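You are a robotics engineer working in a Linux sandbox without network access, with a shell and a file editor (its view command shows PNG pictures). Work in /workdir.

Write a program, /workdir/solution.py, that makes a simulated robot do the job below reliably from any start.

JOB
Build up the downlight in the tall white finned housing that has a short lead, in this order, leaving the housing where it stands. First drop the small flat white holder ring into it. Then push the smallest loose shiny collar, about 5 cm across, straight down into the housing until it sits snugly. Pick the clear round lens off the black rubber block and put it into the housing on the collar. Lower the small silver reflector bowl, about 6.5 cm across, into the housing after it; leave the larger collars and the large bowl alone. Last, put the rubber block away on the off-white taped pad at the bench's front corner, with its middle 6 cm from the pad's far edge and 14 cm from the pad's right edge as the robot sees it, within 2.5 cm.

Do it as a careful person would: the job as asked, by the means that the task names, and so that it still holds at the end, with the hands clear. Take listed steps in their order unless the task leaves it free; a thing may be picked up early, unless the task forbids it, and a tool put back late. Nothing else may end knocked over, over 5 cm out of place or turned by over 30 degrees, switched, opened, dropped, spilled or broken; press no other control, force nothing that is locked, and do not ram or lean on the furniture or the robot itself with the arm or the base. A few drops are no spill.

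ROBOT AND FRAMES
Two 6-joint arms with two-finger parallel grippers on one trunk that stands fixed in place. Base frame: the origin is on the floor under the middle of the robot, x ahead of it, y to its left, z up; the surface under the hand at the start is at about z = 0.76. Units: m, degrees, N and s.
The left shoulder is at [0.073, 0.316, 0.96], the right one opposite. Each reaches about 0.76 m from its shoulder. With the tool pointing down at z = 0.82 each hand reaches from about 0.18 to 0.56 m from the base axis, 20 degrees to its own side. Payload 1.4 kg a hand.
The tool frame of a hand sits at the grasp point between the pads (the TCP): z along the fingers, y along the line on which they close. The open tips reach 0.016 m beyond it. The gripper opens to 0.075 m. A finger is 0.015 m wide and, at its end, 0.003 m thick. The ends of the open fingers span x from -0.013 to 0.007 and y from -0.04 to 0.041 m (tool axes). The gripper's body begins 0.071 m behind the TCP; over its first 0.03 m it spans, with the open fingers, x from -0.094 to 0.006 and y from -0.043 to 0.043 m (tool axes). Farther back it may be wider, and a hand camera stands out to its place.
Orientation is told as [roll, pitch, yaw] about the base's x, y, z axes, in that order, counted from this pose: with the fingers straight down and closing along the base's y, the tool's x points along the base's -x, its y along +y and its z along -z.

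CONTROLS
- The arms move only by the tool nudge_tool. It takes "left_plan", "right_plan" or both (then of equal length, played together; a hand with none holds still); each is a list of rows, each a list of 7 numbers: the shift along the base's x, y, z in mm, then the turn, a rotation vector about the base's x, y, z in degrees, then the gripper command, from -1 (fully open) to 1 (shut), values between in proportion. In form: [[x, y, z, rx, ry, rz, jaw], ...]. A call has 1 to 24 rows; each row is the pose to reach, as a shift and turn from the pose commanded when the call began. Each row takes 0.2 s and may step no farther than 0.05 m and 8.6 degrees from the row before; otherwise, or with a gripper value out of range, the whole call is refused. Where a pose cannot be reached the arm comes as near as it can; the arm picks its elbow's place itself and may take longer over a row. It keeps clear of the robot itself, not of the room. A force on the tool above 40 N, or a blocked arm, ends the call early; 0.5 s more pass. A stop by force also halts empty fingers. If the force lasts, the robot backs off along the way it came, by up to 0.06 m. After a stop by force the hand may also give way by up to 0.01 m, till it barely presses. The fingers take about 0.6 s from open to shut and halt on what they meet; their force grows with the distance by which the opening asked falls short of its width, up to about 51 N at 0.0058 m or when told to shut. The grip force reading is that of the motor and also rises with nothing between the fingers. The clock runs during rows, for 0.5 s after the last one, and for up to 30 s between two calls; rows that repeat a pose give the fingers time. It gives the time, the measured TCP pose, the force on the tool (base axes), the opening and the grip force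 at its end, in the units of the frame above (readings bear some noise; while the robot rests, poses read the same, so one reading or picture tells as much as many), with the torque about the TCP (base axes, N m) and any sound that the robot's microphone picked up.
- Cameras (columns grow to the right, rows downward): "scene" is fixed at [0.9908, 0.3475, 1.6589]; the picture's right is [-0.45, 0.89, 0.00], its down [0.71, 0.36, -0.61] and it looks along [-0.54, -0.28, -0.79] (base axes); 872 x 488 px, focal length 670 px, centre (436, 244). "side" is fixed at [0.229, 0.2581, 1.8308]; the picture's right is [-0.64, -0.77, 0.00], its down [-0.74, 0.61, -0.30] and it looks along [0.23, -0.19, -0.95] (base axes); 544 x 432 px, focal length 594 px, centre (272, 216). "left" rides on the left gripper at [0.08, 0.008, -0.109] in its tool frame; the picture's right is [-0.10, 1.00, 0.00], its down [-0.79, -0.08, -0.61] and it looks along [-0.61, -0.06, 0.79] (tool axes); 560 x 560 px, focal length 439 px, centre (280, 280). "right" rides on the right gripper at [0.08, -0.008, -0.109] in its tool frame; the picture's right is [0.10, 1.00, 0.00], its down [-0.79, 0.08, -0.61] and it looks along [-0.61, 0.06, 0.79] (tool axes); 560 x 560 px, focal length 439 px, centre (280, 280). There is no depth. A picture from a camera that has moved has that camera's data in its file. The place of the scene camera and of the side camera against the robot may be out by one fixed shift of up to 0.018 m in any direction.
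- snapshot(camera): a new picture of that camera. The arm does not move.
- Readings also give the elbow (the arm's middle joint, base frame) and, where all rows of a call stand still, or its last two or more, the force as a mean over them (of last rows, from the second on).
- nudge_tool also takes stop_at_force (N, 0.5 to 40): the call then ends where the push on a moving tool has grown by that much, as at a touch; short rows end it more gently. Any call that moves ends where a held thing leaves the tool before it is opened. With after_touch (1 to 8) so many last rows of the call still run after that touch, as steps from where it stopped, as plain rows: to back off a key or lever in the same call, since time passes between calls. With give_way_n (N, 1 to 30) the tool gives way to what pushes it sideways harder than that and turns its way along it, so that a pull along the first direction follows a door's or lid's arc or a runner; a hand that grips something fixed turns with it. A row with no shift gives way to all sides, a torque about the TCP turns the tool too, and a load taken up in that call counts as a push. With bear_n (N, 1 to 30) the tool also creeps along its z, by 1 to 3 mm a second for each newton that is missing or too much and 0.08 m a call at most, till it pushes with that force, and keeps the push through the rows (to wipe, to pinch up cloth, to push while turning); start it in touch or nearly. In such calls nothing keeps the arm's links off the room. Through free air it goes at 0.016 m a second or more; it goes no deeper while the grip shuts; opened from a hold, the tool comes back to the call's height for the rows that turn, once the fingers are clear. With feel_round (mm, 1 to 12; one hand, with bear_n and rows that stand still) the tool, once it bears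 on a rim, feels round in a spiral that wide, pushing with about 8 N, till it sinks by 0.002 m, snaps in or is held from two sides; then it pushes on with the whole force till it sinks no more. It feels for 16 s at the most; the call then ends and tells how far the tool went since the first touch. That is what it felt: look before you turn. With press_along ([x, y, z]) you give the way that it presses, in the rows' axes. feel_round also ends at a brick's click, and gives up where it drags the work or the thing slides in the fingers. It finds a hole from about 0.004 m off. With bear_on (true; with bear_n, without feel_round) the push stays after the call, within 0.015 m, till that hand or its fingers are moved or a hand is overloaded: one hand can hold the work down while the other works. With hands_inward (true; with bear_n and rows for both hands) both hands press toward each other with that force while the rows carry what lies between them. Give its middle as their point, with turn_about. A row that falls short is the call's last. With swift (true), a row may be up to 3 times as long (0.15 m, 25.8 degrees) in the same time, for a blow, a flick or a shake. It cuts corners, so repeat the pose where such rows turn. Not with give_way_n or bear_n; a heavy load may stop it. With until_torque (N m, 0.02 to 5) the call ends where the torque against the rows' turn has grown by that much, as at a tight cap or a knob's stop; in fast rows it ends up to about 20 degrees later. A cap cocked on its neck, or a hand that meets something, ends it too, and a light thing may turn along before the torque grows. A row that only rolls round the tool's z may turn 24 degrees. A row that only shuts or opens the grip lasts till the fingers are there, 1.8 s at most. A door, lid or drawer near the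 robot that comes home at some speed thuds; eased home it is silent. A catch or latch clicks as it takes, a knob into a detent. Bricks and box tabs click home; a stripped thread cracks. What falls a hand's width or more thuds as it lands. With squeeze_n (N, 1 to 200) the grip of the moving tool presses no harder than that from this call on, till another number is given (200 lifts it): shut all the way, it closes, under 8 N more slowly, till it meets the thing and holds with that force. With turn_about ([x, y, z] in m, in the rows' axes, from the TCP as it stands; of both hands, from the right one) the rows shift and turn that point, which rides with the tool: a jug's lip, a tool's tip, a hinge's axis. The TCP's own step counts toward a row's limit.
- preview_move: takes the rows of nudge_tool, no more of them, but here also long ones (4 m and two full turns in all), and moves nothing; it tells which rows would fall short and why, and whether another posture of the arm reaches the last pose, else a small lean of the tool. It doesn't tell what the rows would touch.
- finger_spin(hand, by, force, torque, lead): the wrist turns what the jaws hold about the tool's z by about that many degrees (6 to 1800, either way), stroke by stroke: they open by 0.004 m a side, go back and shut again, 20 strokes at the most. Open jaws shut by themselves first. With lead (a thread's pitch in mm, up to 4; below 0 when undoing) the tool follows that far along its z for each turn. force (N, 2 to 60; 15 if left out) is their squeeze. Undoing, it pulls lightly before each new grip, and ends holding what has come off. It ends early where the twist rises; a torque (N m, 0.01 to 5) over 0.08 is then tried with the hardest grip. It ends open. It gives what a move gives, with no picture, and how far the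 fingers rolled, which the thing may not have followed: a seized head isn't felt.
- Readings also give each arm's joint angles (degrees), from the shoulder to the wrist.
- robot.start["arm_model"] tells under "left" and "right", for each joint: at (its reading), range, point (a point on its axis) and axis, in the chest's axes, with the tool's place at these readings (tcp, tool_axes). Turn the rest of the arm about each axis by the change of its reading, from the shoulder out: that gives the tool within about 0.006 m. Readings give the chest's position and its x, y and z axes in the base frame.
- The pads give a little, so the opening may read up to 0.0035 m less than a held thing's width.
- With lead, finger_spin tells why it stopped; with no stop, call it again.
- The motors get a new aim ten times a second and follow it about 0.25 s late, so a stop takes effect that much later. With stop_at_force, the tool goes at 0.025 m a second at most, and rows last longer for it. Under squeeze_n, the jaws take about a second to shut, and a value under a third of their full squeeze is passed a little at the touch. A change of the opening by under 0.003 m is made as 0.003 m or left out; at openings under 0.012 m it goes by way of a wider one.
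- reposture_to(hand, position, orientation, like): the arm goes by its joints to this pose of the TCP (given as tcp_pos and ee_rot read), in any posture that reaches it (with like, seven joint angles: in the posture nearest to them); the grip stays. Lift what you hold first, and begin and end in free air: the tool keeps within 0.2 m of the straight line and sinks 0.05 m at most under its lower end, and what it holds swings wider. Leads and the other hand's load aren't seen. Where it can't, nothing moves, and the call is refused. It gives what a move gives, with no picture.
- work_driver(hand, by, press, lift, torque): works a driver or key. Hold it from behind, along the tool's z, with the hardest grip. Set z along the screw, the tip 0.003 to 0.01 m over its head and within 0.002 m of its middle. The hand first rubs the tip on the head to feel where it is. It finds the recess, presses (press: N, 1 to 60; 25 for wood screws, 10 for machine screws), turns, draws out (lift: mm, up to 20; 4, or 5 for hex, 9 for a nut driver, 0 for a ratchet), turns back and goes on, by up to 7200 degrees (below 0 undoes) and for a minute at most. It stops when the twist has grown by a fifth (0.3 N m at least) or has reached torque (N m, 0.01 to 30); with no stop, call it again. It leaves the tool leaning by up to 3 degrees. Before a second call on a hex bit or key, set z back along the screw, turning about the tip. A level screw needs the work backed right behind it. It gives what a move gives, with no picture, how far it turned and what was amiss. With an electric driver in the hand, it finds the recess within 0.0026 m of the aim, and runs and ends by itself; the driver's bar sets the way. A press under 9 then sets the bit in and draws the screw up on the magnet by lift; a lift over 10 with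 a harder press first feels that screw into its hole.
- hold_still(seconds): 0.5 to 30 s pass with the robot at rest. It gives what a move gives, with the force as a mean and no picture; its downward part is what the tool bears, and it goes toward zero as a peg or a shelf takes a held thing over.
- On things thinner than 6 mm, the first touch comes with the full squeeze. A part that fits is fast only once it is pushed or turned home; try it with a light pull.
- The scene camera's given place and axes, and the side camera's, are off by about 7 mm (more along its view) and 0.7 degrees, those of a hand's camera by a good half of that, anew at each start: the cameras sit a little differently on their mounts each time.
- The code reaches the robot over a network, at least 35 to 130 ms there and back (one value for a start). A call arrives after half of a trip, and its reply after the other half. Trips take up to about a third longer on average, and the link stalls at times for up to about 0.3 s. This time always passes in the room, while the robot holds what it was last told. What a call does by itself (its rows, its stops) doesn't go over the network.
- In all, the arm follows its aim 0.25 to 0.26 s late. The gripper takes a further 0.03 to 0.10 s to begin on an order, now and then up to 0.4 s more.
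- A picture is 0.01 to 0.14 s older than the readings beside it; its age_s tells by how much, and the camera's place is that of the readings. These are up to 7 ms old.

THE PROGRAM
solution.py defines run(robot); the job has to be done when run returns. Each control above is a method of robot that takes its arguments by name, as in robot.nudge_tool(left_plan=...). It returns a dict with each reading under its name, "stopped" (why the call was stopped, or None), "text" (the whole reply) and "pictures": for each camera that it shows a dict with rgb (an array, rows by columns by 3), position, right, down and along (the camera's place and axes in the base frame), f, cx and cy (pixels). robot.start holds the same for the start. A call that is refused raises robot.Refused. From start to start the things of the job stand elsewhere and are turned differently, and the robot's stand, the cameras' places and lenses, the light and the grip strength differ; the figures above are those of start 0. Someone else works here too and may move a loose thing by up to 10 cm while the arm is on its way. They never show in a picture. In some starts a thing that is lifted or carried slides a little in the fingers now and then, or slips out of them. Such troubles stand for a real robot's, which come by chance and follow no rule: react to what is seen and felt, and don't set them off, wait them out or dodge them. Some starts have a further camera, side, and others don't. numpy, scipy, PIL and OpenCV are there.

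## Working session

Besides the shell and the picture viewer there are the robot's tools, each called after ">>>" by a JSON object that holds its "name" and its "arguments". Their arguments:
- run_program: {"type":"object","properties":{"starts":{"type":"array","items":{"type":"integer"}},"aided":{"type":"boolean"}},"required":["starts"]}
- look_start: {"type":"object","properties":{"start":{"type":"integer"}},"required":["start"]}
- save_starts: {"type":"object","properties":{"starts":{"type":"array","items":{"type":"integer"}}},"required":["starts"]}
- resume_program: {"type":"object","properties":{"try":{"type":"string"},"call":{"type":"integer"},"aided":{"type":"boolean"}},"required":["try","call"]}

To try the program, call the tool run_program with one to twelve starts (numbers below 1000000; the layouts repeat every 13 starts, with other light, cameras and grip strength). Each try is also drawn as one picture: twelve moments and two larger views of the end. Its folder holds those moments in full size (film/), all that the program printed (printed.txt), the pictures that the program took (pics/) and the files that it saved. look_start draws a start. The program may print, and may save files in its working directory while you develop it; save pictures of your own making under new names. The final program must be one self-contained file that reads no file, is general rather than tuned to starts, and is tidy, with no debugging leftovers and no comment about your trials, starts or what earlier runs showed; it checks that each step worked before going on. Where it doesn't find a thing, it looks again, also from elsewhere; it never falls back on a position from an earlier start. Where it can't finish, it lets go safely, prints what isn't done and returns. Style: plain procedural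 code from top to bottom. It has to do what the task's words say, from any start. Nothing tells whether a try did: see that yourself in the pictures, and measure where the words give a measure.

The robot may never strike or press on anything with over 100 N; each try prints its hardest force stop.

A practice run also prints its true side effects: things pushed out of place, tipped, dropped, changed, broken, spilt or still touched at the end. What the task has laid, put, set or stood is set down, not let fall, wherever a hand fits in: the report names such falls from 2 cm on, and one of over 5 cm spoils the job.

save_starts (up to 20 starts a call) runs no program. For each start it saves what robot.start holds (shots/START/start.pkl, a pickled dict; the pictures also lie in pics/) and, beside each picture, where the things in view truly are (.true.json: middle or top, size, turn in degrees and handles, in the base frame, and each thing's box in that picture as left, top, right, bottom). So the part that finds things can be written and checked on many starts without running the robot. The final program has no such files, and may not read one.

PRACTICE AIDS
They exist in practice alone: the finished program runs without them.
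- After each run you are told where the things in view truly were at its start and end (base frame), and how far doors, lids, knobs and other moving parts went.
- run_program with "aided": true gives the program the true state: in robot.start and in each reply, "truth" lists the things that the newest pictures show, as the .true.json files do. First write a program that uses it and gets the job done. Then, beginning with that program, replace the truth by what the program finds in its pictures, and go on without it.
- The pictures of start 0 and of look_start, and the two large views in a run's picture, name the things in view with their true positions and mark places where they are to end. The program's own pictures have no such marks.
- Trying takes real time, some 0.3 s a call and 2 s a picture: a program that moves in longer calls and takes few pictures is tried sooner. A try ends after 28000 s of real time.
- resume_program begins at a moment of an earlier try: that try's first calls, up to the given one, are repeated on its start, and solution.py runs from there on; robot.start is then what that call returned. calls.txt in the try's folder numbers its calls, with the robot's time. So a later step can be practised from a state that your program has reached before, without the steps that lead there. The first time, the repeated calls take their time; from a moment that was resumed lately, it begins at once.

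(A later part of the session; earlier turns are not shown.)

```bash
cd /workdir && cat -n dev/p4.py | head -330
```

```text
     1	# ---------------------------------------------------------------- finding things
     2	
     3	def fixed_views(site):
     4	    """New pictures from the fixed cameras, shifted to agree with what the hand has measured."""
     5	    views = {}
     6	    for camera, shift in site["shifts"].items():
     7	        views[camera] = as_view(site["robot"].snapshot(camera=camera)["pictures"][camera])
     8	        views[camera]["position"] += shift
     9	    return views
    10	
    11	
    12	def levels(name):
    13	    """The heights at which the top of a loose thing can be."""
    14	    top = BENCH + THINGS[name]["height"]
    15	    return [top + BLOCK[2], top] if name == "lens" else [top]
    16	
    17	
    18	def survey(site, views):
    19	    """Lists where each thing still on the bench may be, the likeliest place first, and notes the clear cases."""
    20	    places, taken = {}, []
    21	    for name in site["loose"]:
    22	        hits = [hit for view in views for top in levels(name) for hit in search(view, name, top, *WORK_AREA)]
    23	        places[name] = []
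    24	        for score, place in sorted(hits, key=lambda hit: -hit[0]):
    25	            near = min(level_distance(place, site[side]["shoulder"]) for side in site["hands"][name]) < REACH
    26	            if near and all(level_distance(place, other) > 0.035 for other in places[name] + taken):
    27	                if score > 0.8 and not places[name]:
    28	                    taken.append(place)
    29	                    if name not in site["places"] or level_distance(place, site["places"][name]) > 0.025:
    30	                        site["places"][name] = place
    31	                places[name].append(place)
    32	    return places
    33	
    34	
    35	def confirm(arm, view, name, guess, span, level=True, enough=0.62):
    36	    """Measures a standing thing from the hand. As it stands level, its seeming tilt tells how the hand leans."""
    37	    found = measure_standing(view, name, guess, span, tilt=4.0 if level else 1.5)
    38	    correction = turn(-found["tilt"])
    39	    found["top"] = view["tcp"] + correction @ (found["top"] - view["tcp"])
    40	    # A larger thing of the same shape fits too, but seems to float above the bench.
    41	    floating = min(abs(found["top"][2] - top) for top in levels(name)) / np.linalg.norm(found["top"] - view["position"])
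    42	    if found["quality"] < enough or floating > 0.17:
    43	        return None
    44	    if level:
    45	        arm["lean"] = correction @ arm["lean"]
    46	    return found
    47	
    48	
    49	def bench_view(arm):
    50	    """The hand's picture without what it holds."""
    51	    view = hand_view(arm)
    52	    if not arm["calibrated"] and view["gap"] > 0.05 and not arm["load"]:
    53	        arm["calibrated"] = calibrate_mount(arm, view)
    54	        view = hand_view(arm) if arm["calibrated"] else view
    55	    return hide(view, arm["load"]["name"], load_top(arm)) if arm["load"] else view
    56	
    57	
    58	def locate(arm, site, name):
    59	    """Finds a thing on the bench, moving the hand to one outlook after another till it shows. None if it doesn't."""
    60	    for outlook in OUTLOOKS:
    61	        if outlook:
    62	            with suppress(arm["robot"].Refused):
    63	                look_at(arm, arm["shoulder"] * FLAT + turn([0, 0, outlook[0] * arm["inward"]]) @ [outlook[1], 0, BENCH + 0.1])
    64	        views = list(fixed_views(site).values()) + ([bench_view(arm)] if outlook else [])
    65	        for place in survey(site, views)[name][:2]:
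    66	            if level_distance(place, arm["shoulder"]) > REACH:
    67	                continue
    68	            look_at(arm, place)
    69	            view = bench_view(arm)
    70	            hits = sorted((hit for top in levels(name) for hit in search(view, name, top, place[:2] - 0.17, place[:2] + 0.17)),
    71	                          key=lambda hit: -hit[0])
    72	            for guess, span in [(near, 0.006) for _, near in hits[:2]] + [(place, 0.035)]:
    73	                found = confirm(arm, view, name, guess, span, level=name == "housing")
    74	                if found:
    75	                    site["places"][name] = found["top"]
    76	                    return found
    77	    return None
    78	
    79	
    80	def register(site, housing):
    81	    """Shifts the fixed cameras so that they see the housing where the hand has measured it."""
    82	    for camera, view in fixed_views(site).items():
    83	        hits = search(view, "housing", levels("housing")[0], housing[:2] - 0.11, housing[:2] + 0.11)
    84	        if hits and level_distance(hits[0][1], housing) < 0.05:
    85	            site["shifts"][camera] = site["shifts"][camera] + (housing - hits[0][1]) * FLAT
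    86	
    87	
    88	# ---------------------------------------------------------------- picking up and setting down
    89	
    90	def grip_attitude(arm, site, name, top, yaw, tilt, swings):
    91	    """The attitude nearest to the wished one that the arm reaches and that keeps the hand off the other things."""
    92	    depth, gap = THINGS[name]["grip"][:2]
    93	    others = [(site["places"][other], THINGS[other]["radius"]) for other in site["loose"]
    94	              if other != name and other in site["places"]]
    95	    options = []
    96	    for swing in swings:
    97	        for change in (0, -6, 6, -12, 12, 18):
    98	            rotation = attitude(yaw + swing, tilt + change)
    99	            points = top - depth * UP + hand_points(gap, rotation)
   100	            room = min([np.maximum(np.hypot(*(points - place).T[:2]) - radius, points[:, 2] - place[2] - 0.008).min()
   101	                        for place, radius in others] + [1.0])
   102	            options.append((abs(swing) / 30 + abs(change) / 4 + max(0, 0.012 - room) * 800, rotation))
   103	    for _, rotation in sorted(options, key=lambda option: option[0]):
   104	        if inverse(arm, top + 0.036 * UP, rotation)[1] and inverse(arm, top - depth * UP, rotation)[1]:
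   105	            return rotation
   106	    raise RuntimeError(f"the {name} is out of reach")
   107	
   108	
   109	def holds(arm, name):
   110	    return abs(reading(arm, "finger_gap") - THINGS[name]["grip"][3]) < 0.0033
   111	
   112	
   113	def load_top(arm):
   114	    tip, rotation = tip_pose(arm)
   115	    return tip + rotation @ arm["load"]["offset"]
   116	
   117	
   118	def see_load(arm, view, enough=0.4):
   119	    """Measures how the held thing sits in the fingers: its top and its axis, both in the hand's frame."""
   120	    load, (tip, rotation) = arm["load"], tip_pose(arm)
   121	    if not holds(arm, load["name"]):
   122	        raise RuntimeError(f"the {load['name']} is no longer in the fingers")
   123	    found = measure_held(view, load["name"], load_top(arm), rotation @ load["axis"], enough)
   124	    if found["quality"] < 0.3:
   125	        raise RuntimeError(f"the {load['name']} sits badly in the fingers")
   126	    if load["name"] == "ring":
   127	        # Taken off the bench, it sits at the very ends of the fingers. If it seems higher, it is farther along the sight.
   128	        sight = found["top"] - view["position"]
   129	        found["top"] = found["top"] + sight * min(0.0, tip[2] + 0.004 - found["top"][2]) / sight[2]
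   130	    load.update(offset=rotation.T @ (found["top"] - tip), axis=rotation.T @ turn(found["tilt"]) @ UP)
   131	
   132	
   133	def take(arm, site, name, found, tilt):
   134	    """Picks a thing up, looking at it anew at each stage of the way down, and checks that it came along."""
   135	    depth, entry, grip, _ = THINGS[name]["grip"]
   136	    top, yaw, swings = found["top"], bearing(arm, found["top"]), (0, 20, -20, 40, -40, 65, -65, 90, -90)
   137	    tilt = max(tilt, least_tilt(arm, top))
   138	    if name == "block" or name == "lens" and top[2] > BENCH + BLOCK[2] / 2 + 0.003:
   139	        if name == "lens":
   140	            found = measure_standing(hide(bench_view(arm), "lens", top), "block", top - 0.003 * UP, 0.016, 0.004, 1.0)
   141	        yaw, swings = yaw + (found["yaw"] - yaw + 90) % 180 - 90, (0, 12, -12)
   142	    rotation = grip_attitude(arm, site, name, top, yaw, tilt, swings)
   143	    ahead, wedge = THINGS[name].get("ahead", 0.0) * np.cross(rotation[:, 1], UP), rotation @ attitude(0, -UPRIGHT) @ UP
   144	    set_gap(arm, max(entry, 0.052))
   145	    travel(arm, top + 0.036 * UP, rotation)
   146	    for height, allowed in ((0.011, 0.025), (-depth, 0.012)):
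   147	        found = confirm(arm, bench_view(arm), name, top, 0.025)
   148	        if not found or level_distance(found["top"], top) > allowed or not arm["calibrated"]:
   149	            raise RuntimeError(f"the {name} is not to be seen under the hand")
   150	        top = found["top"]
   151	        if entry < 0.052 and height > 0:
   152	            set_gap(arm, entry)
   153	        tip = top + ahead + height * wedge / wedge[2]
   154	        move(arm, tip, rotation)
   155	        settle(arm, tip, 0.002, tries=3)
   156	    set_gap(arm, grip, squeeze_n=THINGS[name]["squeeze"])
   157	    if not holds(arm, name):
   158	        set_gap(arm, entry)
   159	        raise RuntimeError(f"the fingers missed the {name}")
   160	    tip, facing = tip_pose(arm)
   161	    arm["load"] = dict(name=name, offset=facing.T @ (top - tip), axis=facing.T @ UP, origin=top, rotation=facing, tilt=tilt)
   162	    move(arm, tip + 0.02 * UP, rotation)
   163	    see_load(arm, hand_view(arm), enough=1.0)
   164	
   165	
   166	def release(arm, gap):
   167	    """Lets the load go. Fingers that jam against a wall close again and, if they still hold it, open a little higher."""
   168	    held = reading(arm, "finger_gap")
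   169	    for _ in range(4):
   170	        set_gap(arm, gap)
   171	        if reading(arm, "finger_gap") < min(gap - 0.0008, held + 0.006):
   172	            set_gap(arm, held - 0.004)
   173	        if abs(reading(arm, "finger_gap") - held) > 0.002:
   174	            arm["load"] = None
   175	            return
   176	        trim(arm, 0.003 * UP)
   177	    raise RuntimeError(f"the fingers would not let go of the {arm['load']['name']}")
   178	
   179	
   180	def set_down(arm, top, rotation):
   181	    load = arm["load"]
   182	    travel(arm, top + 0.04 * UP - rotation @ load["offset"], rotation)
   183	    see_load(arm, hand_view(arm))
   184	    tip = top - rotation @ load["offset"]
   185	    move(arm, tip + 0.015 * UP, rotation)
   186	    settle(arm, tip + 0.015 * UP, 0.002, tries=2)
   187	    touch_down(arm, tip[2] - 0.03)
   188	    release(arm, THINGS[load["name"]]["grip"][1])
   189	    rise(arm)
   190	
   191	
   192	def let_go(arm):
   193	    """Frees the hand after a mishap: what it still holds goes back to where it was taken from."""
   194	    load = arm["load"]
   195	    arm["reply"] = arm["robot"].hold_still(seconds=1.5)
   196	    try:
   197	        if load and abs(reading(arm, "finger_gap") - THINGS[load["name"]]["grip"][2]) > 0.003:
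   198	            tip = load["origin"] - load["rotation"] @ load["offset"]
   199	            if level_distance(tip, tip_pose(arm)[0]) > 0.012:
   200	                travel(arm, tip + 0.02 * UP, load["rotation"])
   201	            move(arm, tip + 0.006 * UP, load["rotation"])
   202	            settle(arm, tip + 0.001 * UP, 0.002, tries=2)
   203	            release(arm, THINGS[load["name"]]["grip"][1])
   204	    except (RuntimeError, arm["robot"].Refused) as trouble:
   205	        print("while setting it back:", trouble)
   206	    arm["load"] = None
   207	    for _ in range(3):
   208	        with suppress(RuntimeError, arm["robot"].Refused):
   209	            rise(arm)
   210	            set_gap(arm, FULL_GAP)
   211	            return
   212	
   213	
   214	# ---------------------------------------------------------------- the housing
   215	
   216	def depth_that_fits(gap, rotation, aside, room):
   217	    """How far under the rim the fingertips can go, aside of its middle, while the widening fingers keep some room."""
   218	    points = hand_points(gap, rotation) + aside * FLAT
   219	    radii = np.hypot(*points.T[:2])
   220	    return points[(radii > MOUTH - room) & (radii < THINGS["housing"]["radius"] + 0.008), 2].min()
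   221	
   222	
   223	def waist(arm):
   224	    """Where the held part is widest: the middle of its lowest circle."""
   225	    load = arm["load"]
   226	    return load_top(arm) + min(height for _, height, _ in THINGS[load["name"]]["circles"]) * tip_pose(arm)[1] @ load["axis"]
   227	
   228	
   229	def see_rim(arm, site, view, span):
   230	    """Measures the housing's rim anew. Returns whether it showed."""
   231	    found = confirm(arm, view, "housing", site["places"]["housing"], span, enough=0.5)
   232	    if found:
   233	        site["places"]["housing"] = found["top"]
   234	    return bool(found)
   235	
   236	
   237	def line_up(arm, site, aside, within, dip=0):
   238	    """Brings the held part just over the housing's mouth: centred but for aside, and level but for dip."""
   239	    load, rotation = arm["load"], None
   240	    height = THINGS[load["name"]]["height"]
   241	    hover = height + THINGS[load["name"]]["radius"] * np.radians(dip) + 0.006
   242	    for _ in range(12):
   243	        if rotation is None:
   244	            rim = site["places"]["housing"]
   245	            rotation = usual = attitude(bearing(arm, rim), least_tilt(arm, rim, load["tilt"] + dip))
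   246	            travel(arm, rim + (hover + 0.01) * UP - rotation @ load["offset"], rotation)
   247	        view = hand_view(arm)
   248	        see_load(arm, view)
   249	        if not see_rim(arm, site, hide(view, load["name"], load_top(arm)), 0.02):
   250	            if not locate(arm, site, "housing"):
   251	                raise RuntimeError("the housing is not to be seen")
   252	            rotation = None
   253	            continue
   254	        (tip, facing), rim = tip_pose(arm), site["places"]["housing"]
   255	        righting = turn_onto(facing @ load["axis"], attitude(bearing(arm, rim), dip) @ UP)
   256	        miss = (rim + aside - waist(arm)) * FLAT + (rim[2] + hover - load_top(arm)[2]) * UP
   257	        righted, askew = turn(righting) @ facing, np.linalg.norm(righting) / (2 if height < 0.01 else 1)
   258	        if askew > 4 and np.linalg.norm(turn_between(usual, righted)) < 25 and inverse(arm, tip + 0.01 * UP, righted)[1]:
   259	            rotation = righted
   260	            move(arm, rim + (hover + 0.004) * UP - rotation @ load["offset"], rotation)
   261	        elif askew > 8:
   262	            raise RuntimeError(f"the {load['name']} hangs askew")
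   263	        elif np.linalg.norm(miss) > 0.012:
   264	            move(arm, tip + miss, rotation)
   265	        elif not -0.005 < miss[2] < 0.003:
   266	            trim(arm, miss)
   267	        elif np.hypot(*miss[:2]) > within:
   268	            trim(arm, miss * FLAT)
   269	        else:
   270	            return
   271	    raise RuntimeError(f"the {load['name']} would not line up with the housing")
   272	
   273	
   274	def sink_loose(arm, site, aside):
   275	    """Takes a part with play down to its seat, or as far as the fingers fit, and centres it there by the camera."""
   276	    load, (tip, rotation) = arm["load"], tip_pose(arm)
   277	    thing, offset = THINGS[load["name"]], rotation @ load["offset"]
   278	    depth = min(thing["seat"] + offset[2], depth_that_fits(thing["loosen"], rotation, aside - offset, 0.002))
   279	    move(arm, tip * FLAT + (site["places"]["housing"][2] - depth + 0.003) * UP, rotation)
   280	    for attempt in range(9):
   281	        if not see_rim(arm, site, hand_view(arm), 0.008):
   282	            return False
   283	        rim = site["places"]["housing"]
   284	        miss, above = (rim + aside - waist(arm)) * FLAT, tip_pose(arm)[0][2] - rim[2] + depth
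   285	        if abs(above - 0.001) > 0.003 + 0.0005 * attempt:
   286	            trim(arm, miss - above * UP)
   287	        elif np.linalg.norm(miss) > 0.001 + 0.0002 * attempt:
   288	            trim(arm, miss)
   289	        else:
   290	            return True
   291	    return False
   292	
   293	
   294	def sink_close(arm, site, aside):
   295	    """Takes a part that barely fits down to its seat. Returns whether it got there.
   296	
   297	    Its low edge dips into the mouth and is drawn back against the wall, which centres it. Then it is levelled.
   298	    """
   299	    load, rim = arm["load"], site["places"]["housing"]
   300	    for _ in range(3):
   301	        if waist(arm)[2] > rim[2] + 0.0075:
   302	            trim(arm, rim + 0.0065 * UP + aside - waist(arm))
   303	    trim(arm, (rim - 0.004 * aside / np.linalg.norm(aside) - waist(arm)) * FLAT)
   304	    for _ in range(2):
   305	        if waist(arm)[2] > rim[2] - 0.008:
   306	            trim(arm, (rim[2] - 0.011 - waist(arm)[2]) * UP)
   307	    if waist(arm)[2] > rim[2] - 0.007 or not holds(arm, load["name"]):
   308	        return False
   309	    facing = tip_pose(arm)[1]
   310	    level = turn(turn_onto(facing @ load["axis"], UP)) @ facing
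   311	    seat = rim - THINGS[load["name"]]["seat"] * UP - level @ load["offset"]
   312	    move(arm, seat + 0.014 * UP, level)
   313	    trim(arm, seat + 0.002 * UP - tip_pose(arm)[0])
   314	    touch_down(arm, seat[2] - 0.006)
   315	    return tip_pose(arm)[0][2] < seat[2] + 0.006
   316	
   317	
   318	def put_in(arm, site, name):
   319	    """Takes the held part down into the housing, lets it go there and draws the fingers out."""
   320	    outward = turn([0, 0, bearing(arm, site["places"]["housing"])])[:, 0]
   321	    for aim in AIMS:
   322	        if name == "reflector":
   323	            line_up(arm, site, aim * outward, 0.0015, DIP)
   324	            sunk = sink_close(arm, site, aim * outward)
   325	        else:
   326	            line_up(arm, site, np.zeros(3), 0.0025)
   327	            sunk = sink_loose(arm, site, clipped(site["aside"], 0.006 if name == "collar" else 0.002))
   328	        if not holds(arm, name):
   329	            raise RuntimeError(f"the {name} is no longer in the fingers")
   330	        if sunk:
```

```bash
cd /workdir && cat -n dev/p4.py | tail -n +331
```

```text
   331	            if name == "lens":
   332	                # It has to land softly to stay on the collar's narrow top.
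   333	                (tip, rotation), rim = tip_pose(arm), site["places"]["housing"]
   334	                touch_down(arm, rim[2] + 0.002 - depth_that_fits(THINGS[name]["loosen"], rotation, tip - rim, 0.0))
   335	            release(arm, THINGS[name]["loosen"])
   336	            if name in ("ring", "collar"):
   337	                set_gap(arm, 0.0)
   338	                if reading(arm, "finger_gap") > 0.01:
   339	                    set_gap(arm, THINGS[name]["loosen"])
   340	            rise(arm, site["places"]["housing"][2] + 0.015)
   341	            return
   342	    raise RuntimeError(f"the {name} would not go into the housing")
   343	
   344	
   345	def reach_in(arm, site, aside, depth):
   346	    """Brings the shut fingertips just over a place in the housing, and returns that place."""
   347	    rim = site["places"]["housing"]
   348	    rotation = attitude(bearing(arm, rim), least_tilt(arm, rim))
   349	    set_gap(arm, 0.0)
   350	    travel(arm, rim + 0.012 * UP, rotation)
   351	    for height, span in ((0.008, 0.02), (0.003, 0.008)):
   352	        if not see_rim(arm, site, hand_view(arm), span):
   353	            raise RuntimeError("the housing is not to be seen")
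   354	        place = site["places"]["housing"] + aside - depth * UP
   355	        if height > 0.005:
   356	            move(arm, place + height * UP, rotation)
   357	        settle(arm, place + height * UP, 0.0015, tries=3)
   358	    return place
   359	
   360	
   361	def press_collar(arm, site, aside):
   362	    """Pushes the collar straight down with the shut fingertips, as long as they stay on its top."""
   363	    top = reach_in(arm, site, aside, THINGS["collar"]["seat"])
   364	    for force in PUSHES:
   365	        push_down(arm, force)
   366	        if level_distance(tip_pose(arm)[0], top) > 0.009:
   367	            break
   368	    relax(arm)
   369	    rise(arm, site["places"]["housing"][2] + 0.015)
   370	
   371	
   372	def centre_collar(arm, site, aside):
   373	    """Drags the collar to the middle, with the shut fingertips resting on its top."""
   374	    reach_in(arm, site, aside, THINGS["collar"]["seat"])
   375	    push_down(arm, PUSHES[0])
   376	    goal = tip_pose(arm)[0] - 0.8 * aside
   377	    for _ in range(5):
   378	        miss = (goal - tip_pose(arm)[0]) * FLAT
   379	        if -miss @ aside < 0.001 * np.linalg.norm(aside):
   380	            break
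   381	        trim(arm, clipped(miss, 0.005))
   382	    relax(arm)
   383	    rise(arm, site["places"]["housing"][2] + 0.015)
   384	
   385	
   386	def look_inside(arm, site, name):
   387	    """Looks down into the housing. Returns how far off the middle the part lies there, or None if it doesn't."""
   388	    for _ in range(2):
   389	        look_at(arm, site["places"]["housing"], into=True)
   390	        view = hand_view(arm)
   391	        housing = measure_standing(view, "housing", site["places"]["housing"], 0.035)
   392	        if housing["quality"] > 0.5:
   393	            return measure_inside(view, housing, name)
   394	        if not locate(arm, site, "housing"):
   395	            break
   396	    raise RuntimeError("the housing is not to be seen")
   397	
   398	
   399	def build_in(arm, site, name):
   400	    """Gets one part onto its seat, looking into the housing after each step for what is still to do."""
   401	    pressed, drags = name != "collar", 0
   402	    for attempt in range(TRIES):
   403	        try:
   404	            aside = look_inside(arm, site, name) if attempt else None
   405	            if aside is None:
   406	                found = locate(arm, site, name)
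   407	                if not found:
   408	                    return False
   409	                tilt = max(least_tilt(arm, site["places"]["housing"]), least_tilt(arm, found["top"]))
   410	                take(arm, site, name, found, tilt)
   411	                site["places"].pop(name)
   412	                put_in(arm, site, name)
   413	            elif not pressed and drags < 2 and np.linalg.norm(aside) > 0.0055:
   414	                drags += 1
   415	                centre_collar(arm, site, aside)
   416	            elif not pressed:
   417	                press_collar(arm, site, aside)
   418	                pressed = True
   419	            else:
   420	                site["aside"] = aside
   421	                site["loose"].remove(name)
   422	                return True
   423	        except (RuntimeError, arm["robot"].Refused) as trouble:
   424	            print(f"{name}: {trouble}")
   425	            let_go(arm)
   426	    return False
   427	
   428	
   429	# ---------------------------------------------------------------- the block
   430	
   431	def block_and_goal(views):
   432	    """The block's place and its goal on the pad, as the mean over the pictures that show both. None for what doesn't show."""
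   433	    goals, pairs = [], []
   434	    for view in views:
   435	        goal = pad_goal(view)
   436	        if goal is None:
   437	            continue
   438	        goals.append(goal)
   439	        hits = [measure_standing(view, "block", place, 0.008, depth=0.0, tilt=0.01)
   440	                for _, place in search(view, "block", levels("block")[0], *WORK_AREA)[:4]]
   441	        best = max(hits, key=lambda hit: hit["quality"], default=dict(quality=0))
   442	        if best["quality"] > 0.65:
   443	            pairs.append((best["top"], goal))
   444	    if pairs:
   445	        return np.mean(pairs, 0)
   446	    return None, np.mean(goals, 0) if goals else None
   447	
   448	
   449	def look_at_pad(site):
   450	    """Looks with the fixed cameras. If the pad doesn't show, the right arm makes way and the left hand looks too."""
   451	    left, right = site["left"], site["right"]
   452	    block, goal = block_and_goal(fixed_views(site).values())
   453	    if goal is not None:
   454	        return block, goal
   455	    rest(right, joint_angles(right)[0])
   456	    travel(left, left["shoulder"] * FLAT + turn([0, 0, -55]) @ [0.38, 0, BENCH + 0.25], attitude(-55, 20))
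   457	    view = bench_view(left)
   458	    rest(left, -30)
   459	    return block_and_goal([view, *fixed_views(site).values()])
   460	
   461	
   462	def put_block_away(site):
   463	    """Carries the block to the pad, measures where it has come to lie and moves it again till that is right."""
   464	    left, right = site["left"], site["right"]
   465	    site["loose"].append("block")
   466	    rest(left, -30)
   467	    for _ in range(TRIES):
   468	        block, goal = look_at_pad(site)
   469	        if goal is None:
   470	            return False
   471	        if block is not None and level_distance(block, goal) < 0.011:
   472	            return True
   473	        arm, shoulder = (left, -30) if least_tilt(left, goal) < 42 else (right, 40)
   474	        try:
   475	            if arm is right and joint_angles(arm)[0] < 20:
   476	                rest(arm, joint_angles(arm)[0])
   477	                rest(arm, shoulder)
   478	            found = locate(arm, site, "block")
   479	            if not found or block is None and level_distance(found["top"], goal) < 0.015:
   480	                rest(arm, shoulder)
   481	                return bool(found)
   482	            tilt = max(least_tilt(arm, goal), least_tilt(arm, found["top"]))
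   483	            take(arm, site, "block", found, tilt)
   484	            origin = arm["load"]["origin"]
   485	            if block is None or level_distance(origin, block) > 0.03:
   486	                block = origin * FLAT + levels("block")[0] * UP
   487	            set_down(arm, goal + origin - block + BLOCK[2] * UP, attitude(bearing(arm, goal), tilt))
   488	        except (RuntimeError, arm["robot"].Refused) as trouble:
   489	            print(f"block: {trouble}")
   490	            let_go(arm)
   491	        rest(arm, shoulder)
   492	    return False
   493	
   494	
   495	# ---------------------------------------------------------------- the job
   496	
   497	def run(robot):
   498	    left, right = new_arm(robot, "left"), new_arm(robot, "right")
   499	    left["inward"], right["inward"] = -1, 1
   500	    site = dict(robot=robot, left=left, right=right, places={}, aside=np.zeros(3),
   501	                loose=["housing", "ring", "reflector", "lens", "collar"],
   502	                hands={name: ["left", "right"] if name == "block" else ["left"] for name in THINGS},
   503	                shifts={camera: np.zeros(3) for camera in ("scene", "side") if camera in robot.start["pictures"]})
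   504	    to_do = PARTS + ["block"]
   505	    try:
   506	        if tip_pose(right)[0][1] > -0.25:
   507	            rest(right, joint_angles(right)[0])
   508	        housing = locate(left, site, "housing")
   509	        if housing:
   510	            register(site, housing["top"])
   511	            while to_do and (put_block_away(site) if to_do[0] == "block" else build_in(left, site, to_do[0])):
   512	                to_do.pop(0)
   513	    except (RuntimeError, ValueError, robot.Refused) as trouble:
   514	        print("stopped:", trouble)
   515	    if to_do:
   516	        for arm in (left, right):
   517	            if arm["load"] or arm is left:
   518	                let_go(arm)
   519	        print("not done:", ", ".join(to_do))
   520	    else:
   521	        print("done")
```

```bash
cd /workdir && cat dev/cs.sh; cat dev/sm.sh; cat dev/mk.sh; cat dev/hooks.py 2>/dev/null | head -150; ls dev
```

```text
# compact trace: cs.sh run start from to
awk -v p="$3" -v q="$4" 'index($0,p){c=1} c&&q!=""&&index($0,q){exit} c{print}' /workdir/runs/$(printf %03d $1)_start$2/dbg.txt | grep -v "<travel\|<rise\|rise<\|^> line_up\|TRUE" | sed 's/^ *//; s/  */ /g; s/\[ /[/g; s/ H \[[0-9 -]*\] t0//; s/ err .*//; s/ gap \([0-9.]*\/\)/ \1/; s/ F \[[^]]*\]//; s/confirm housing/rim/' | cut -c1-${W:-130}
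# one line a start: how each part came to lie
for d in /workdir/runs/$(printf %03d $1)_start*; do echo "$(basename $d) $(for p in ring collar lens reflector; do grep -A6 "release $p" $d/dbg.txt | grep -B3 -m1 'XXXX' ; grep -B1 -A3 "release $p" $d/dbg.txt | grep -o "TRUE \[('$p[^)]*), ('housing', [^]]*\]" | tail -2 | python3 -c "
import sys,re
o=[]
for l in sys.stdin:
    n=[float(x) for x in re.findall(r'-?\d+\.?\d*',l)]
    o.append('(%.0f,%.0f z%.0f t%d)'%((n[0]-n[6])*1e3,(n[1]-n[7])*1e3,n[4]*1e3,n[3]))
print('$p'[:3],'>'.join(o),end=' ')"; done) pokes $(grep -c '> sink_close' $d/dbg.txt)"; done
cd /workdir; cat dev/p1.py dev/p2.py dev/p3.py dev/p4.py > dev/full.py; cat dev/full.py dev/hooks.py "$@" > solution.py; python3 -m py_compile solution.py


# ======== development hooks
import pickle, time as _time, traceback
np.set_printoptions(precision=1,suppress=True,linewidth=200)
LOG=[]; _R={}
import builtins
_DBG=open('dbg.txt','w')
def print(*a):
    builtins.print(*a,file=_DBG,flush=True)
    if not str(a[0]).startswith((' ','>','<')): builtins.print(*[str(x)[:90] for x in a])
NM=dict(housing='downlight housing',ring='holder ring',collar='reflector collar',lens='lens',reflector='reflector',block='rubber block')
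_as_view=as_view
def as_view(picture):
    v=_as_view(picture); v['jpg']=cv2.imencode('.png',np.asarray(picture['rgb'],'u1'))[1]; v['id']=_R['n']=_R.get('n',0)+1; return v
def _logged(fn):
    f0=globals()[fn]
    def g(view,name,guess,*a,**k):
        f=f0(view,name,guess,*a,**k)
        import sys; who=sys._getframe(1).f_code.co_name.replace('measure_inside','look_inside')
        t=_R.get('T',{}).get(NM[name]); e=''
        if t and t.get('foot_top_z'): e=(f['top']-np.r_[t['centre'][:2],t['foot_top_z'][0]+THINGS[name]['height']])*1e3
        print(f'   [{len(LOG)}] {who} {name}',f['top']*1e3,'d',(f['top']-guess)*1e3,'tilt',f['tilt'][:2],'yaw %.0f'%f['yaw'] if name=='block' else '','q %.2f'%f['quality'],'err',e)
        LOG.append(dict(tag=who+' '+name,name=name,fn=fn,found=dict(f),args=(guess,*a),kw=k,truth=_R.get('T'),call=_R['calls'],view={k:(np.packbits(v) if k=='free' else v) for k,v in view.items() if k not in('grey','slopes')}))
        return f
    globals()[fn]=g
_logged('measure_standing'); _logged('measure_held')
_drive=drive
def _state(arm,tag):
    T=_R.get('T',{}); h=T.get(NM['housing']); n=_R.get('part'); t=T.get(NM.get(n)); s=''
    if h: s+=' H %s t%s'%(np.array(h['centre'])*1e3,h.get('tilt'))
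    if h and t: s+=' %s-H %s bot %.0f t%s'%(n[:3],(np.array(t['centre'])-h['centre'])[:2]*1e3,t['foot_top_z'][0]*1e3,t.get('tilt'))
    print('      .',_R['calls'],tag,'tip',tip_pose(arm)[0]*1e3,'F',reading(arm,'wrist_force'),'gap %.1f/%.0f'%(reading(arm,'finger_gap')*1e3,reading(arm,'gripper_force')),s.replace('. ',' ').replace('.]',']'))
def drive(arm,aim):
    import sys; who=sys._getframe(2).f_code.co_name+'<'+sys._getframe(3).f_code.co_name
    if arm['load']: _R['part']=arm['load']['name']
    try: _drive(arm,aim)
    finally: _state(arm,who)
_set_gap=set_gap
def set_gap(arm,gap,**k):
    _set_gap(arm,gap,**k); _state(arm,'gap>%.1f'%(gap*1e3))
def _wrap(fn,after=None):
    f=globals()[fn]
    def g(*a,**k):
        arm=a[0] if 'side' in a[0] else a[0]['left']
        print(f"> {fn} {[x for x in a[1:] if isinstance(x,(str,int,float))]} t={arm['reply']['time']} call={_R['calls']}")
        try: r=f(*a,**k)
        except Exception as e:
            print('< raised',fn,repr(e)); raise
        if after: after(arm,a,r)
        return r
    globals()[fn]=g
def _tip(arm,a,r): print('<  tip',tip_pose(arm)[0]*1e3,'gap',reading(arm,'finger_gap')*1e3,'F',reading(arm,'wrist_force'),r if r is None or isinstance(r,(bool,np.bool_)) else (r['off']*1e3,r['tilt']) if isinstance(r,dict) else r*1e3)
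for _f in ('locate','take','put_in','let_go','set_down','build_in','put_block_away','line_up','sink_loose','sink_close','centre_collar'): _wrap(_f)
for _f in ('press_collar','look_inside','touch_down','calibrate_mount'): _wrap(_f,_tip)
_release=release
def release(arm,gap):
    load=arm['load']; print('  release',load['name'],'top',load_top(arm)*1e3,'off',tip_pose(arm)[1]@load['offset']*1e3); _truth(arm,load['name']); _release(arm,gap); _truth(arm,load['name'])
def _truth(arm,n):
    if 'truth' in arm['reply']:
        T={x['name']:x for x in arm['reply']['truth']}
        print('  TRUE',[(k,t['centre'],t.get('tilt'),t.get('foot_top_z')) for k in (n,'housing') for t in [T.get(NM[k])] if t])
_bg=block_and_goal
def block_and_goal(views):
    r=_bg(views); print('  block/goal',[None if x is None else x*1e3 for x in r]); return r
class _Count:
    def __init__(s,r): s.r=r
    def __getattr__(s,k):
        a=getattr(s.r,k)
        if k in ('start','Refused'): return a
        def g(**kw):
            _R['calls']+=1; _R['pics']+=k=='snapshot'; o=a(**kw)
            if 'truth' in o: _R['T']={x['name']:x for x in o['truth']}
            if o['stopped']: print('  STOPPED',k,o['stopped'],o['text'][-200:].replace('\n',' | ') if 0 else '')
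            for l in o['text'].split('\n'):
                if 'sound' in l.lower() or 'click' in l or 'thud' in l: print('  SOUND',l[:150])
            if kw.get('bear_n'): print('  bear',o['left_tcp_pos'],o['left_wrist_force'],o['stopped'],[l for l in o['text'].split('\n') if not l.startswith(('left','right','chest','time','truth'))])
            return o
        return g
_run=run
def run(robot):
    _R.update(calls=0,pics=0); t=_time.time()
    try: _run(_Count(robot))
    finally:
        pickle.dump(LOG,open('log.pkl','wb'))
        print('calls',_R['calls'],'pics',_R['pics'],'real %.0f s'%(_time.time()-t),'cpu %.0f'%_time.process_time())
an4.py
an4b.py
an4c.py
an5.py
an6.py
ba.py
base.py
cal.py
core.py
core_old.py
cs.sh
data.py
dbg.py
e1.py
e10.py
e11.py
e12.py
e13.py
e2.py
e3.py
e4.py
e5.py
e6.py
e7.py
e8.py
e9.py
ed.py
fing.py
full.py
hooks.py
kin.py
lg.py
meas.py
mk.sh
p1.py
p1_v3.py
p1_v4.py
p1_v5.py
p1_v6.py
p1_v7.py
p1_v8.py
p2.py
p2_v2.py
p2_v3.py
p2_v4.py
p2_v5.py
p2_v6.py
p2_v7.py
p2_v8.py
p3.py
p3_v1.py
p3_v2.py
p3_v3.py
p3_v4.py
p3_v5.py
p3_v6.py
p3_v7.py
p3_v8.py
p4.py
p4_v1.py
p4_v2.py
p4_v3.py
p4_v4.py
p4_v5.py
p4_v6.py
p4_v7.py
p4_v8.py
pairs.py
rect.py
rz.py
show.py
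sm.sh
t1.py
t10.py
t11.py
t12.py
t13.py
t14.py
t15.py
t16.py
t17.py
t18.py
t19.py
t2.py
t20.py
t21.py
t22.py
t3.py
t4.py
t5.py
t6.py
t7.py
t8.py
t9.py
tips.py
tr.sh
tri.py
view.py
vis.py
x1.py
x10.py
x11.py
x12.py
x13.py
x14.py
x15.py
x2.py
x3.py
x4.py
x5.py
x6.py
x7.py
x8.py
x9.py
xr.py
```

```bash
cd /workdir && grep -n "put_block_away\|look_at_pad\|block_and_goal\|locate\|survey\|confirm" runs/053_start102/dbg.txt | tail -60 | cut -c1-220
```

```text
410:   [116] confirm block [624.6 104.  790. ] d [-18.9   1.    6. ] tilt [ 0. -0.] yaw -87 q 0.22 err [209.6 296.    4. ]
411:   [117] confirm block [610.6 123.5 770.9] d [ 26.6   0.5 -13.1] tilt [-0.1  0.2] yaw -54 q 0.32 err [195.6 315.5 -15.1]
419:   [118] confirm block [169.8 -90.5 777.7] d [  7.8 -27.   -6.3] tilt [ 0.  -0.1] yaw -91 q 0.64 err [-245.2  101.5   -8.3]
431:      . 342 put_block_away<g tip [ 202.8  385.4 1068.9] F [ 0.3  2.6 -0.9] gap 74.7/0  H [543 145 794] t0 blo-H [-128 -337] bot 762 t0
432:   [119] block_and_goal block [160.1  82.9 784. ] d [-17.4  15.4  -0. ] tilt [-0. -0.] yaw 9 q 0.61 err [-254.9  274.9   -2. ]
433:   [120] block_and_goal block [482.3 117.3 784. ] d [ 7.8 -5.7  0. ] tilt [0. 0.] yaw -33 q 0.34 err [ 67.3 309.3  -2. ]
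434:   [121] block_and_goal block [166.2 542.8 784. ] d [-3.8  8.8  0. ] tilt [-0. -0.] yaw -84 q 0.27 err [-248.8  734.8   -2. ]
435:   [122] block_and_goal block [162.7 -40.5 784. ] d [-20.8 -13.5   0. ] tilt [-0.  0.] yaw 16 q 0.53 err [-252.3  151.5   -2. ]
436:   [123] block_and_goal block [177.5 518.1 784. ] d [ 7.5 -0.9  0. ] tilt [ 0. -0.] yaw -88 q 0.48 err [-237.5  710.1   -2. ]
437:   [124] block_and_goal block [294.  555.7 784. ] d [5.5 5.2 0. ] tilt [-0. -0.] yaw 38 q 0.39 err [-121.   747.7   -2. ]
438:   [125] block_and_goal block [ 774.5 -350.3  784. ] d [ 7.5 -0.8  0. ] tilt [-0.  0.] yaw 70 q 0.34 err [ 359.5 -158.3   -2. ]
439:   [126] block_and_goal block [ 413. -206.  784.] d [-3.   2.5 -0. ] tilt [0. 0.] yaw -54 q 0.97 err [ -2. -14.  -2.]
441:> locate ['block'] t=300.6 call=344
444:   [127] confirm block [168.5 668.1 794.4] d [  2.  -16.9  10.4] tilt [ 0.1 -0. ] yaw -93 q 0.46 err [-246.5  860.1    8.4]
445:   [128] confirm block [166.2 503.1 798. ] d [ -3.8 -20.4  14. ] tilt [ 0.1 -0.2] yaw -93 q 0.30 err [-248.8  695.1   12. ]
447:   [129] confirm block [159.3 640.5 765.2] d [ -7.2  15.5 -18.8] tilt [-0.   0.4] yaw -3 q 0.39 err [-255.7  832.5  -20.8]
448:   [130] confirm block [293.8 604.2 770.6] d [  6.8  55.2 -13.4] tilt [ 0. -0.] yaw -88 q 0.20 err [-121.2  796.2  -15.4]
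454:   [131] confirm block [178.1 112.4 743.7] d [  4.1  -2.6 -40.3] tilt [-0.  -0.8] yaw -92 q 0.63 err [-236.9  304.4  -42.3]
460:      . 363 put_block_away<g tip [ 201.8  387.6 1068.8] F [-2.4  2.6 -4. ] gap 74.7/0  H [543 145 794] t0 blo-H [-128 -337] bot 762 t0
461:   [132] block_and_goal block [174.7  69.8 784. ] d [-4.3  3.8 -0. ] tilt [-0. -0.] yaw -85 q 0.50 err [-240.3  261.8   -2. ]
462:   [133] block_and_goal block [482.1 117.3 784. ] d [ 7.6 -5.7  0. ] tilt [0. 0.] yaw -33 q 0.37 err [ 67.1 309.3  -2. ]
463:   [134] block_and_goal block [166.1 544.8 784. ] d [-3.9 10.8  0. ] tilt [-0. -0.] yaw -84 q 0.27 err [-248.9  736.8   -2. ]
464:   [135] block_and_goal block [163.2 -40.4 784. ] d [-20.3 -13.4   0. ] tilt [-0.  0.] yaw 16 q 0.56 err [-251.8  151.6   -2. ]
465:   [136] block_and_goal block [177.4 524.6 784. ] d [ 7.4  5.6 -0. ] tilt [ 0. -0.] yaw -88 q 0.49 err [-237.6  716.6   -2. ]
466:   [137] block_and_goal block [292.1 557.9 784. ] d [6.6 5.9 0. ] tilt [-0. -0.] yaw 38 q 0.47 err [-122.9  749.9   -2. ]
467:   [138] block_and_goal block [ 772.9 -353.2  784. ] d [ 5.9 -3.7  0. ] tilt [-0.  0.] yaw 80 q 0.33 err [ 357.9 -161.2   -2. ]
468:   [139] block_and_goal block [ 413.1 -206.   784. ] d [-1.4  1.  -0. ] tilt [0. 0.] yaw -55 q 0.97 err [ -1.9 -14.   -2. ]
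470:> locate ['block'] t=318.4 call=365
473:   [140] confirm block [171.3 673.1 785.4] d [  3.3 -10.4   1.4] tilt [ 0.1 -0.1] yaw -94 q 0.39 err [-243.7  865.1   -0.6]
474:   [141] confirm block [169.3 529.9 783.5] d [-0.7  7.9 -0.5] tilt [ 0.1 -0.2] yaw -93 q 0.32 err [-245.7  721.9   -2.5]
476:   [142] confirm block [175.3 630.3 775.9] d [ 7.3  3.8 -8.1] tilt [0.2 1. ] yaw 88 q 0.50 err [-239.7  822.3  -10.1]
477:   [143] confirm block [292.7 600.7 776.9] d [ 5.7 50.2 -7.1] tilt [ 0. -0.] yaw -87 q 0.27 err [-122.3  792.7   -9.1]
483:   [144] confirm block [180.7 124.3 732.4] d [  5.2   1.8 -51.6] tilt [-0.1 -1.2] yaw -92 q 0.57 err [-234.3  316.3  -53.6]
484:   [145] confirm block [175.3 -86.1 744.8] d [  7.3 -22.6 -39.2] tilt [ 0.1 -0.7] yaw -86 q 0.53 err [-239.7  105.9  -41.2]
485:   [146] confirm block [174.1  11.8 753.9] d [ -4.9 -60.2 -30.1] tilt [ 0.1 -0.7] yaw -91 q 0.38 err [-240.9  203.8  -32.1]
488:   [147] confirm block [538.6 132.4 769.1] d [ 19.6  -3.6 -14.9] tilt [ 0. -0.] yaw 70 q 0.33 err [123.6 324.4 -16.9]
489:   [148] confirm block [522.7 135.1 791.7] d [48.2 13.6  7.7] tilt [ 0.1 -0. ] yaw 83 q 0.27 err [107.7 327.1   5.7]
494:   [149] confirm block [170.  666.7 794.6] d [  0.5 -12.3  10.6] tilt [ 0.1 -0. ] yaw -94 q 0.54 err [-245.   858.7    8.6]
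495:   [150] confirm block [169.3 521.5 787.7] d [-2.2  5.5  3.7] tilt [ 0.  -0.1] yaw -94 q 0.29 err [-245.7  713.5    1.7]
499:   [151] confirm block [551.9 170.9 761.8] d [ 16.4 -23.6 -22.2] tilt [ 0.  -0.1] yaw 13 q 0.41 err [136.9 362.9 -24.2]
500:   [152] confirm block [539.1 397.7 796.2] d [10.6 33.2 12.2] tilt [ 0. -0.] yaw 86 q 0.04 err [124.1 589.7  10.2]
506:   [153] confirm block [519.2 161.8 775.3] d [ 9.2 -7.2 -8.7] tilt [ 0.2 -0.1] yaw -37 q 0.32 err [104.2 353.8 -10.7]
507:   [154] confirm block [594.  118.8 782.1] d [-1.5  9.8 -1.9] tilt [-0.1  0. ] yaw 40 q 0.36 err [179.  310.8  -3.9]
508:   [155] confirm block [447.  186.4 769.2] d [ -8.  -19.1 -14.8] tilt [-0. -0.] yaw -82 q 0.18 err [ 32.  378.4 -16.8]
511:   [156] confirm block [181.4 124.7 733.7] d [  5.9   0.7 -50.3] tilt [-0.1 -1.2] yaw -92 q 0.60 err [-233.6  316.7  -52.3]
512:   [157] confirm block [176.1 -82.3 745.8] d [  6.6 -17.3 -38.2] tilt [ 0.1 -0.9] yaw -85 q 0.52 err [-238.9  109.7  -40.2]
513:   [158] confirm block [174.3  29.8 759.9] d [ -4.7 -42.2 -24.1] tilt [ 0.1 -0.2] yaw -91 q 0.34 err [-240.7  221.8  -26.1]
518:   [159] confirm block [359.6 356.8 798.8] d [-38.4  10.3  14.8] tilt [ 0. -0.] yaw 65 q 0.07 err [-55.4 548.8  12.8]
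523:   [160] confirm block [ 400.  -211.5  807.1] d [ 1.   9.5 23.1] tilt [-0.  -0.4] yaw -56 q 0.62 err [-15.  -19.5  21.1]
528:   [161] confirm block [ 403.8 -219.7  809.6] d [ 4.6 -8.3  2.9] tilt [-1.   0.3] yaw -56 q 0.98 err [-11.2 -27.7  23.6]
530:   [162] confirm block [ 404.9 -216.5  805.1] d [ 0.9  2.5 -4.3] tilt [-0.4 -0.1] yaw -56 q 0.98 err [-10.1 -24.5  19.1]
558:      . 449 put_block_away<g tip [ 197.6  383.5 1072.7] F [-0.1  1.7  1.9] gap 59.5/0  H [543 145 794] t0 blo-H [-139 -339] bot 762 t0
559:   [165] block_and_goal block [160.2  83.  784. ] d [-15.8  12.5  -0. ] tilt [-0. -0.] yaw 9 q 0.61 err [-243.8  277.    -2. ]
560:   [166] block_and_goal block [ 402.1 -210.1  784. ] d [11.6 -3.1 -0. ] tilt [0. 0.] yaw -53 q 0.69 err [ -1.9 -16.1  -2. ]
561:   [167] block_and_goal block [474.4 132.8 784. ] d [-0.1  9.8  0. ] tilt [ 0. -0.] yaw -90 q 0.34 err [ 70.4 326.8  -2. ]
562:   [168] block_and_goal block [166.5 537.  784. ] d [-3.5  0.   0. ] tilt [ 0. -0.] yaw 88 q 0.27 err [-237.5  731.    -2. ]
563:   [169] block_and_goal block [ 401.1 -207.3  784. ] d [10.6 -4.8 -0. ] tilt [0. 0.] yaw -55 q 0.97 err [ -2.9 -13.3  -2. ]
564:   [170] block_and_goal block [177.4 524.6 784. ] d [ 7.4  5.6 -0. ] tilt [ 0. -0.] yaw -88 q 0.51 err [-226.6  718.6   -2. ]
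565:   [171] block_and_goal block [286.7 575.5 784. ] d [ 7.2 11.5  0. ] tilt [-0. -0.] yaw 38 q 0.46 err [-117.3  769.5   -2. ]
566:   [172] block_and_goal block [ 774.2 -350.3  784. ] d [ 7.2 -0.8  0. ] tilt [-0.  0.] yaw 69 q 0.38 err [ 370.2 -156.3   -2. ]
```

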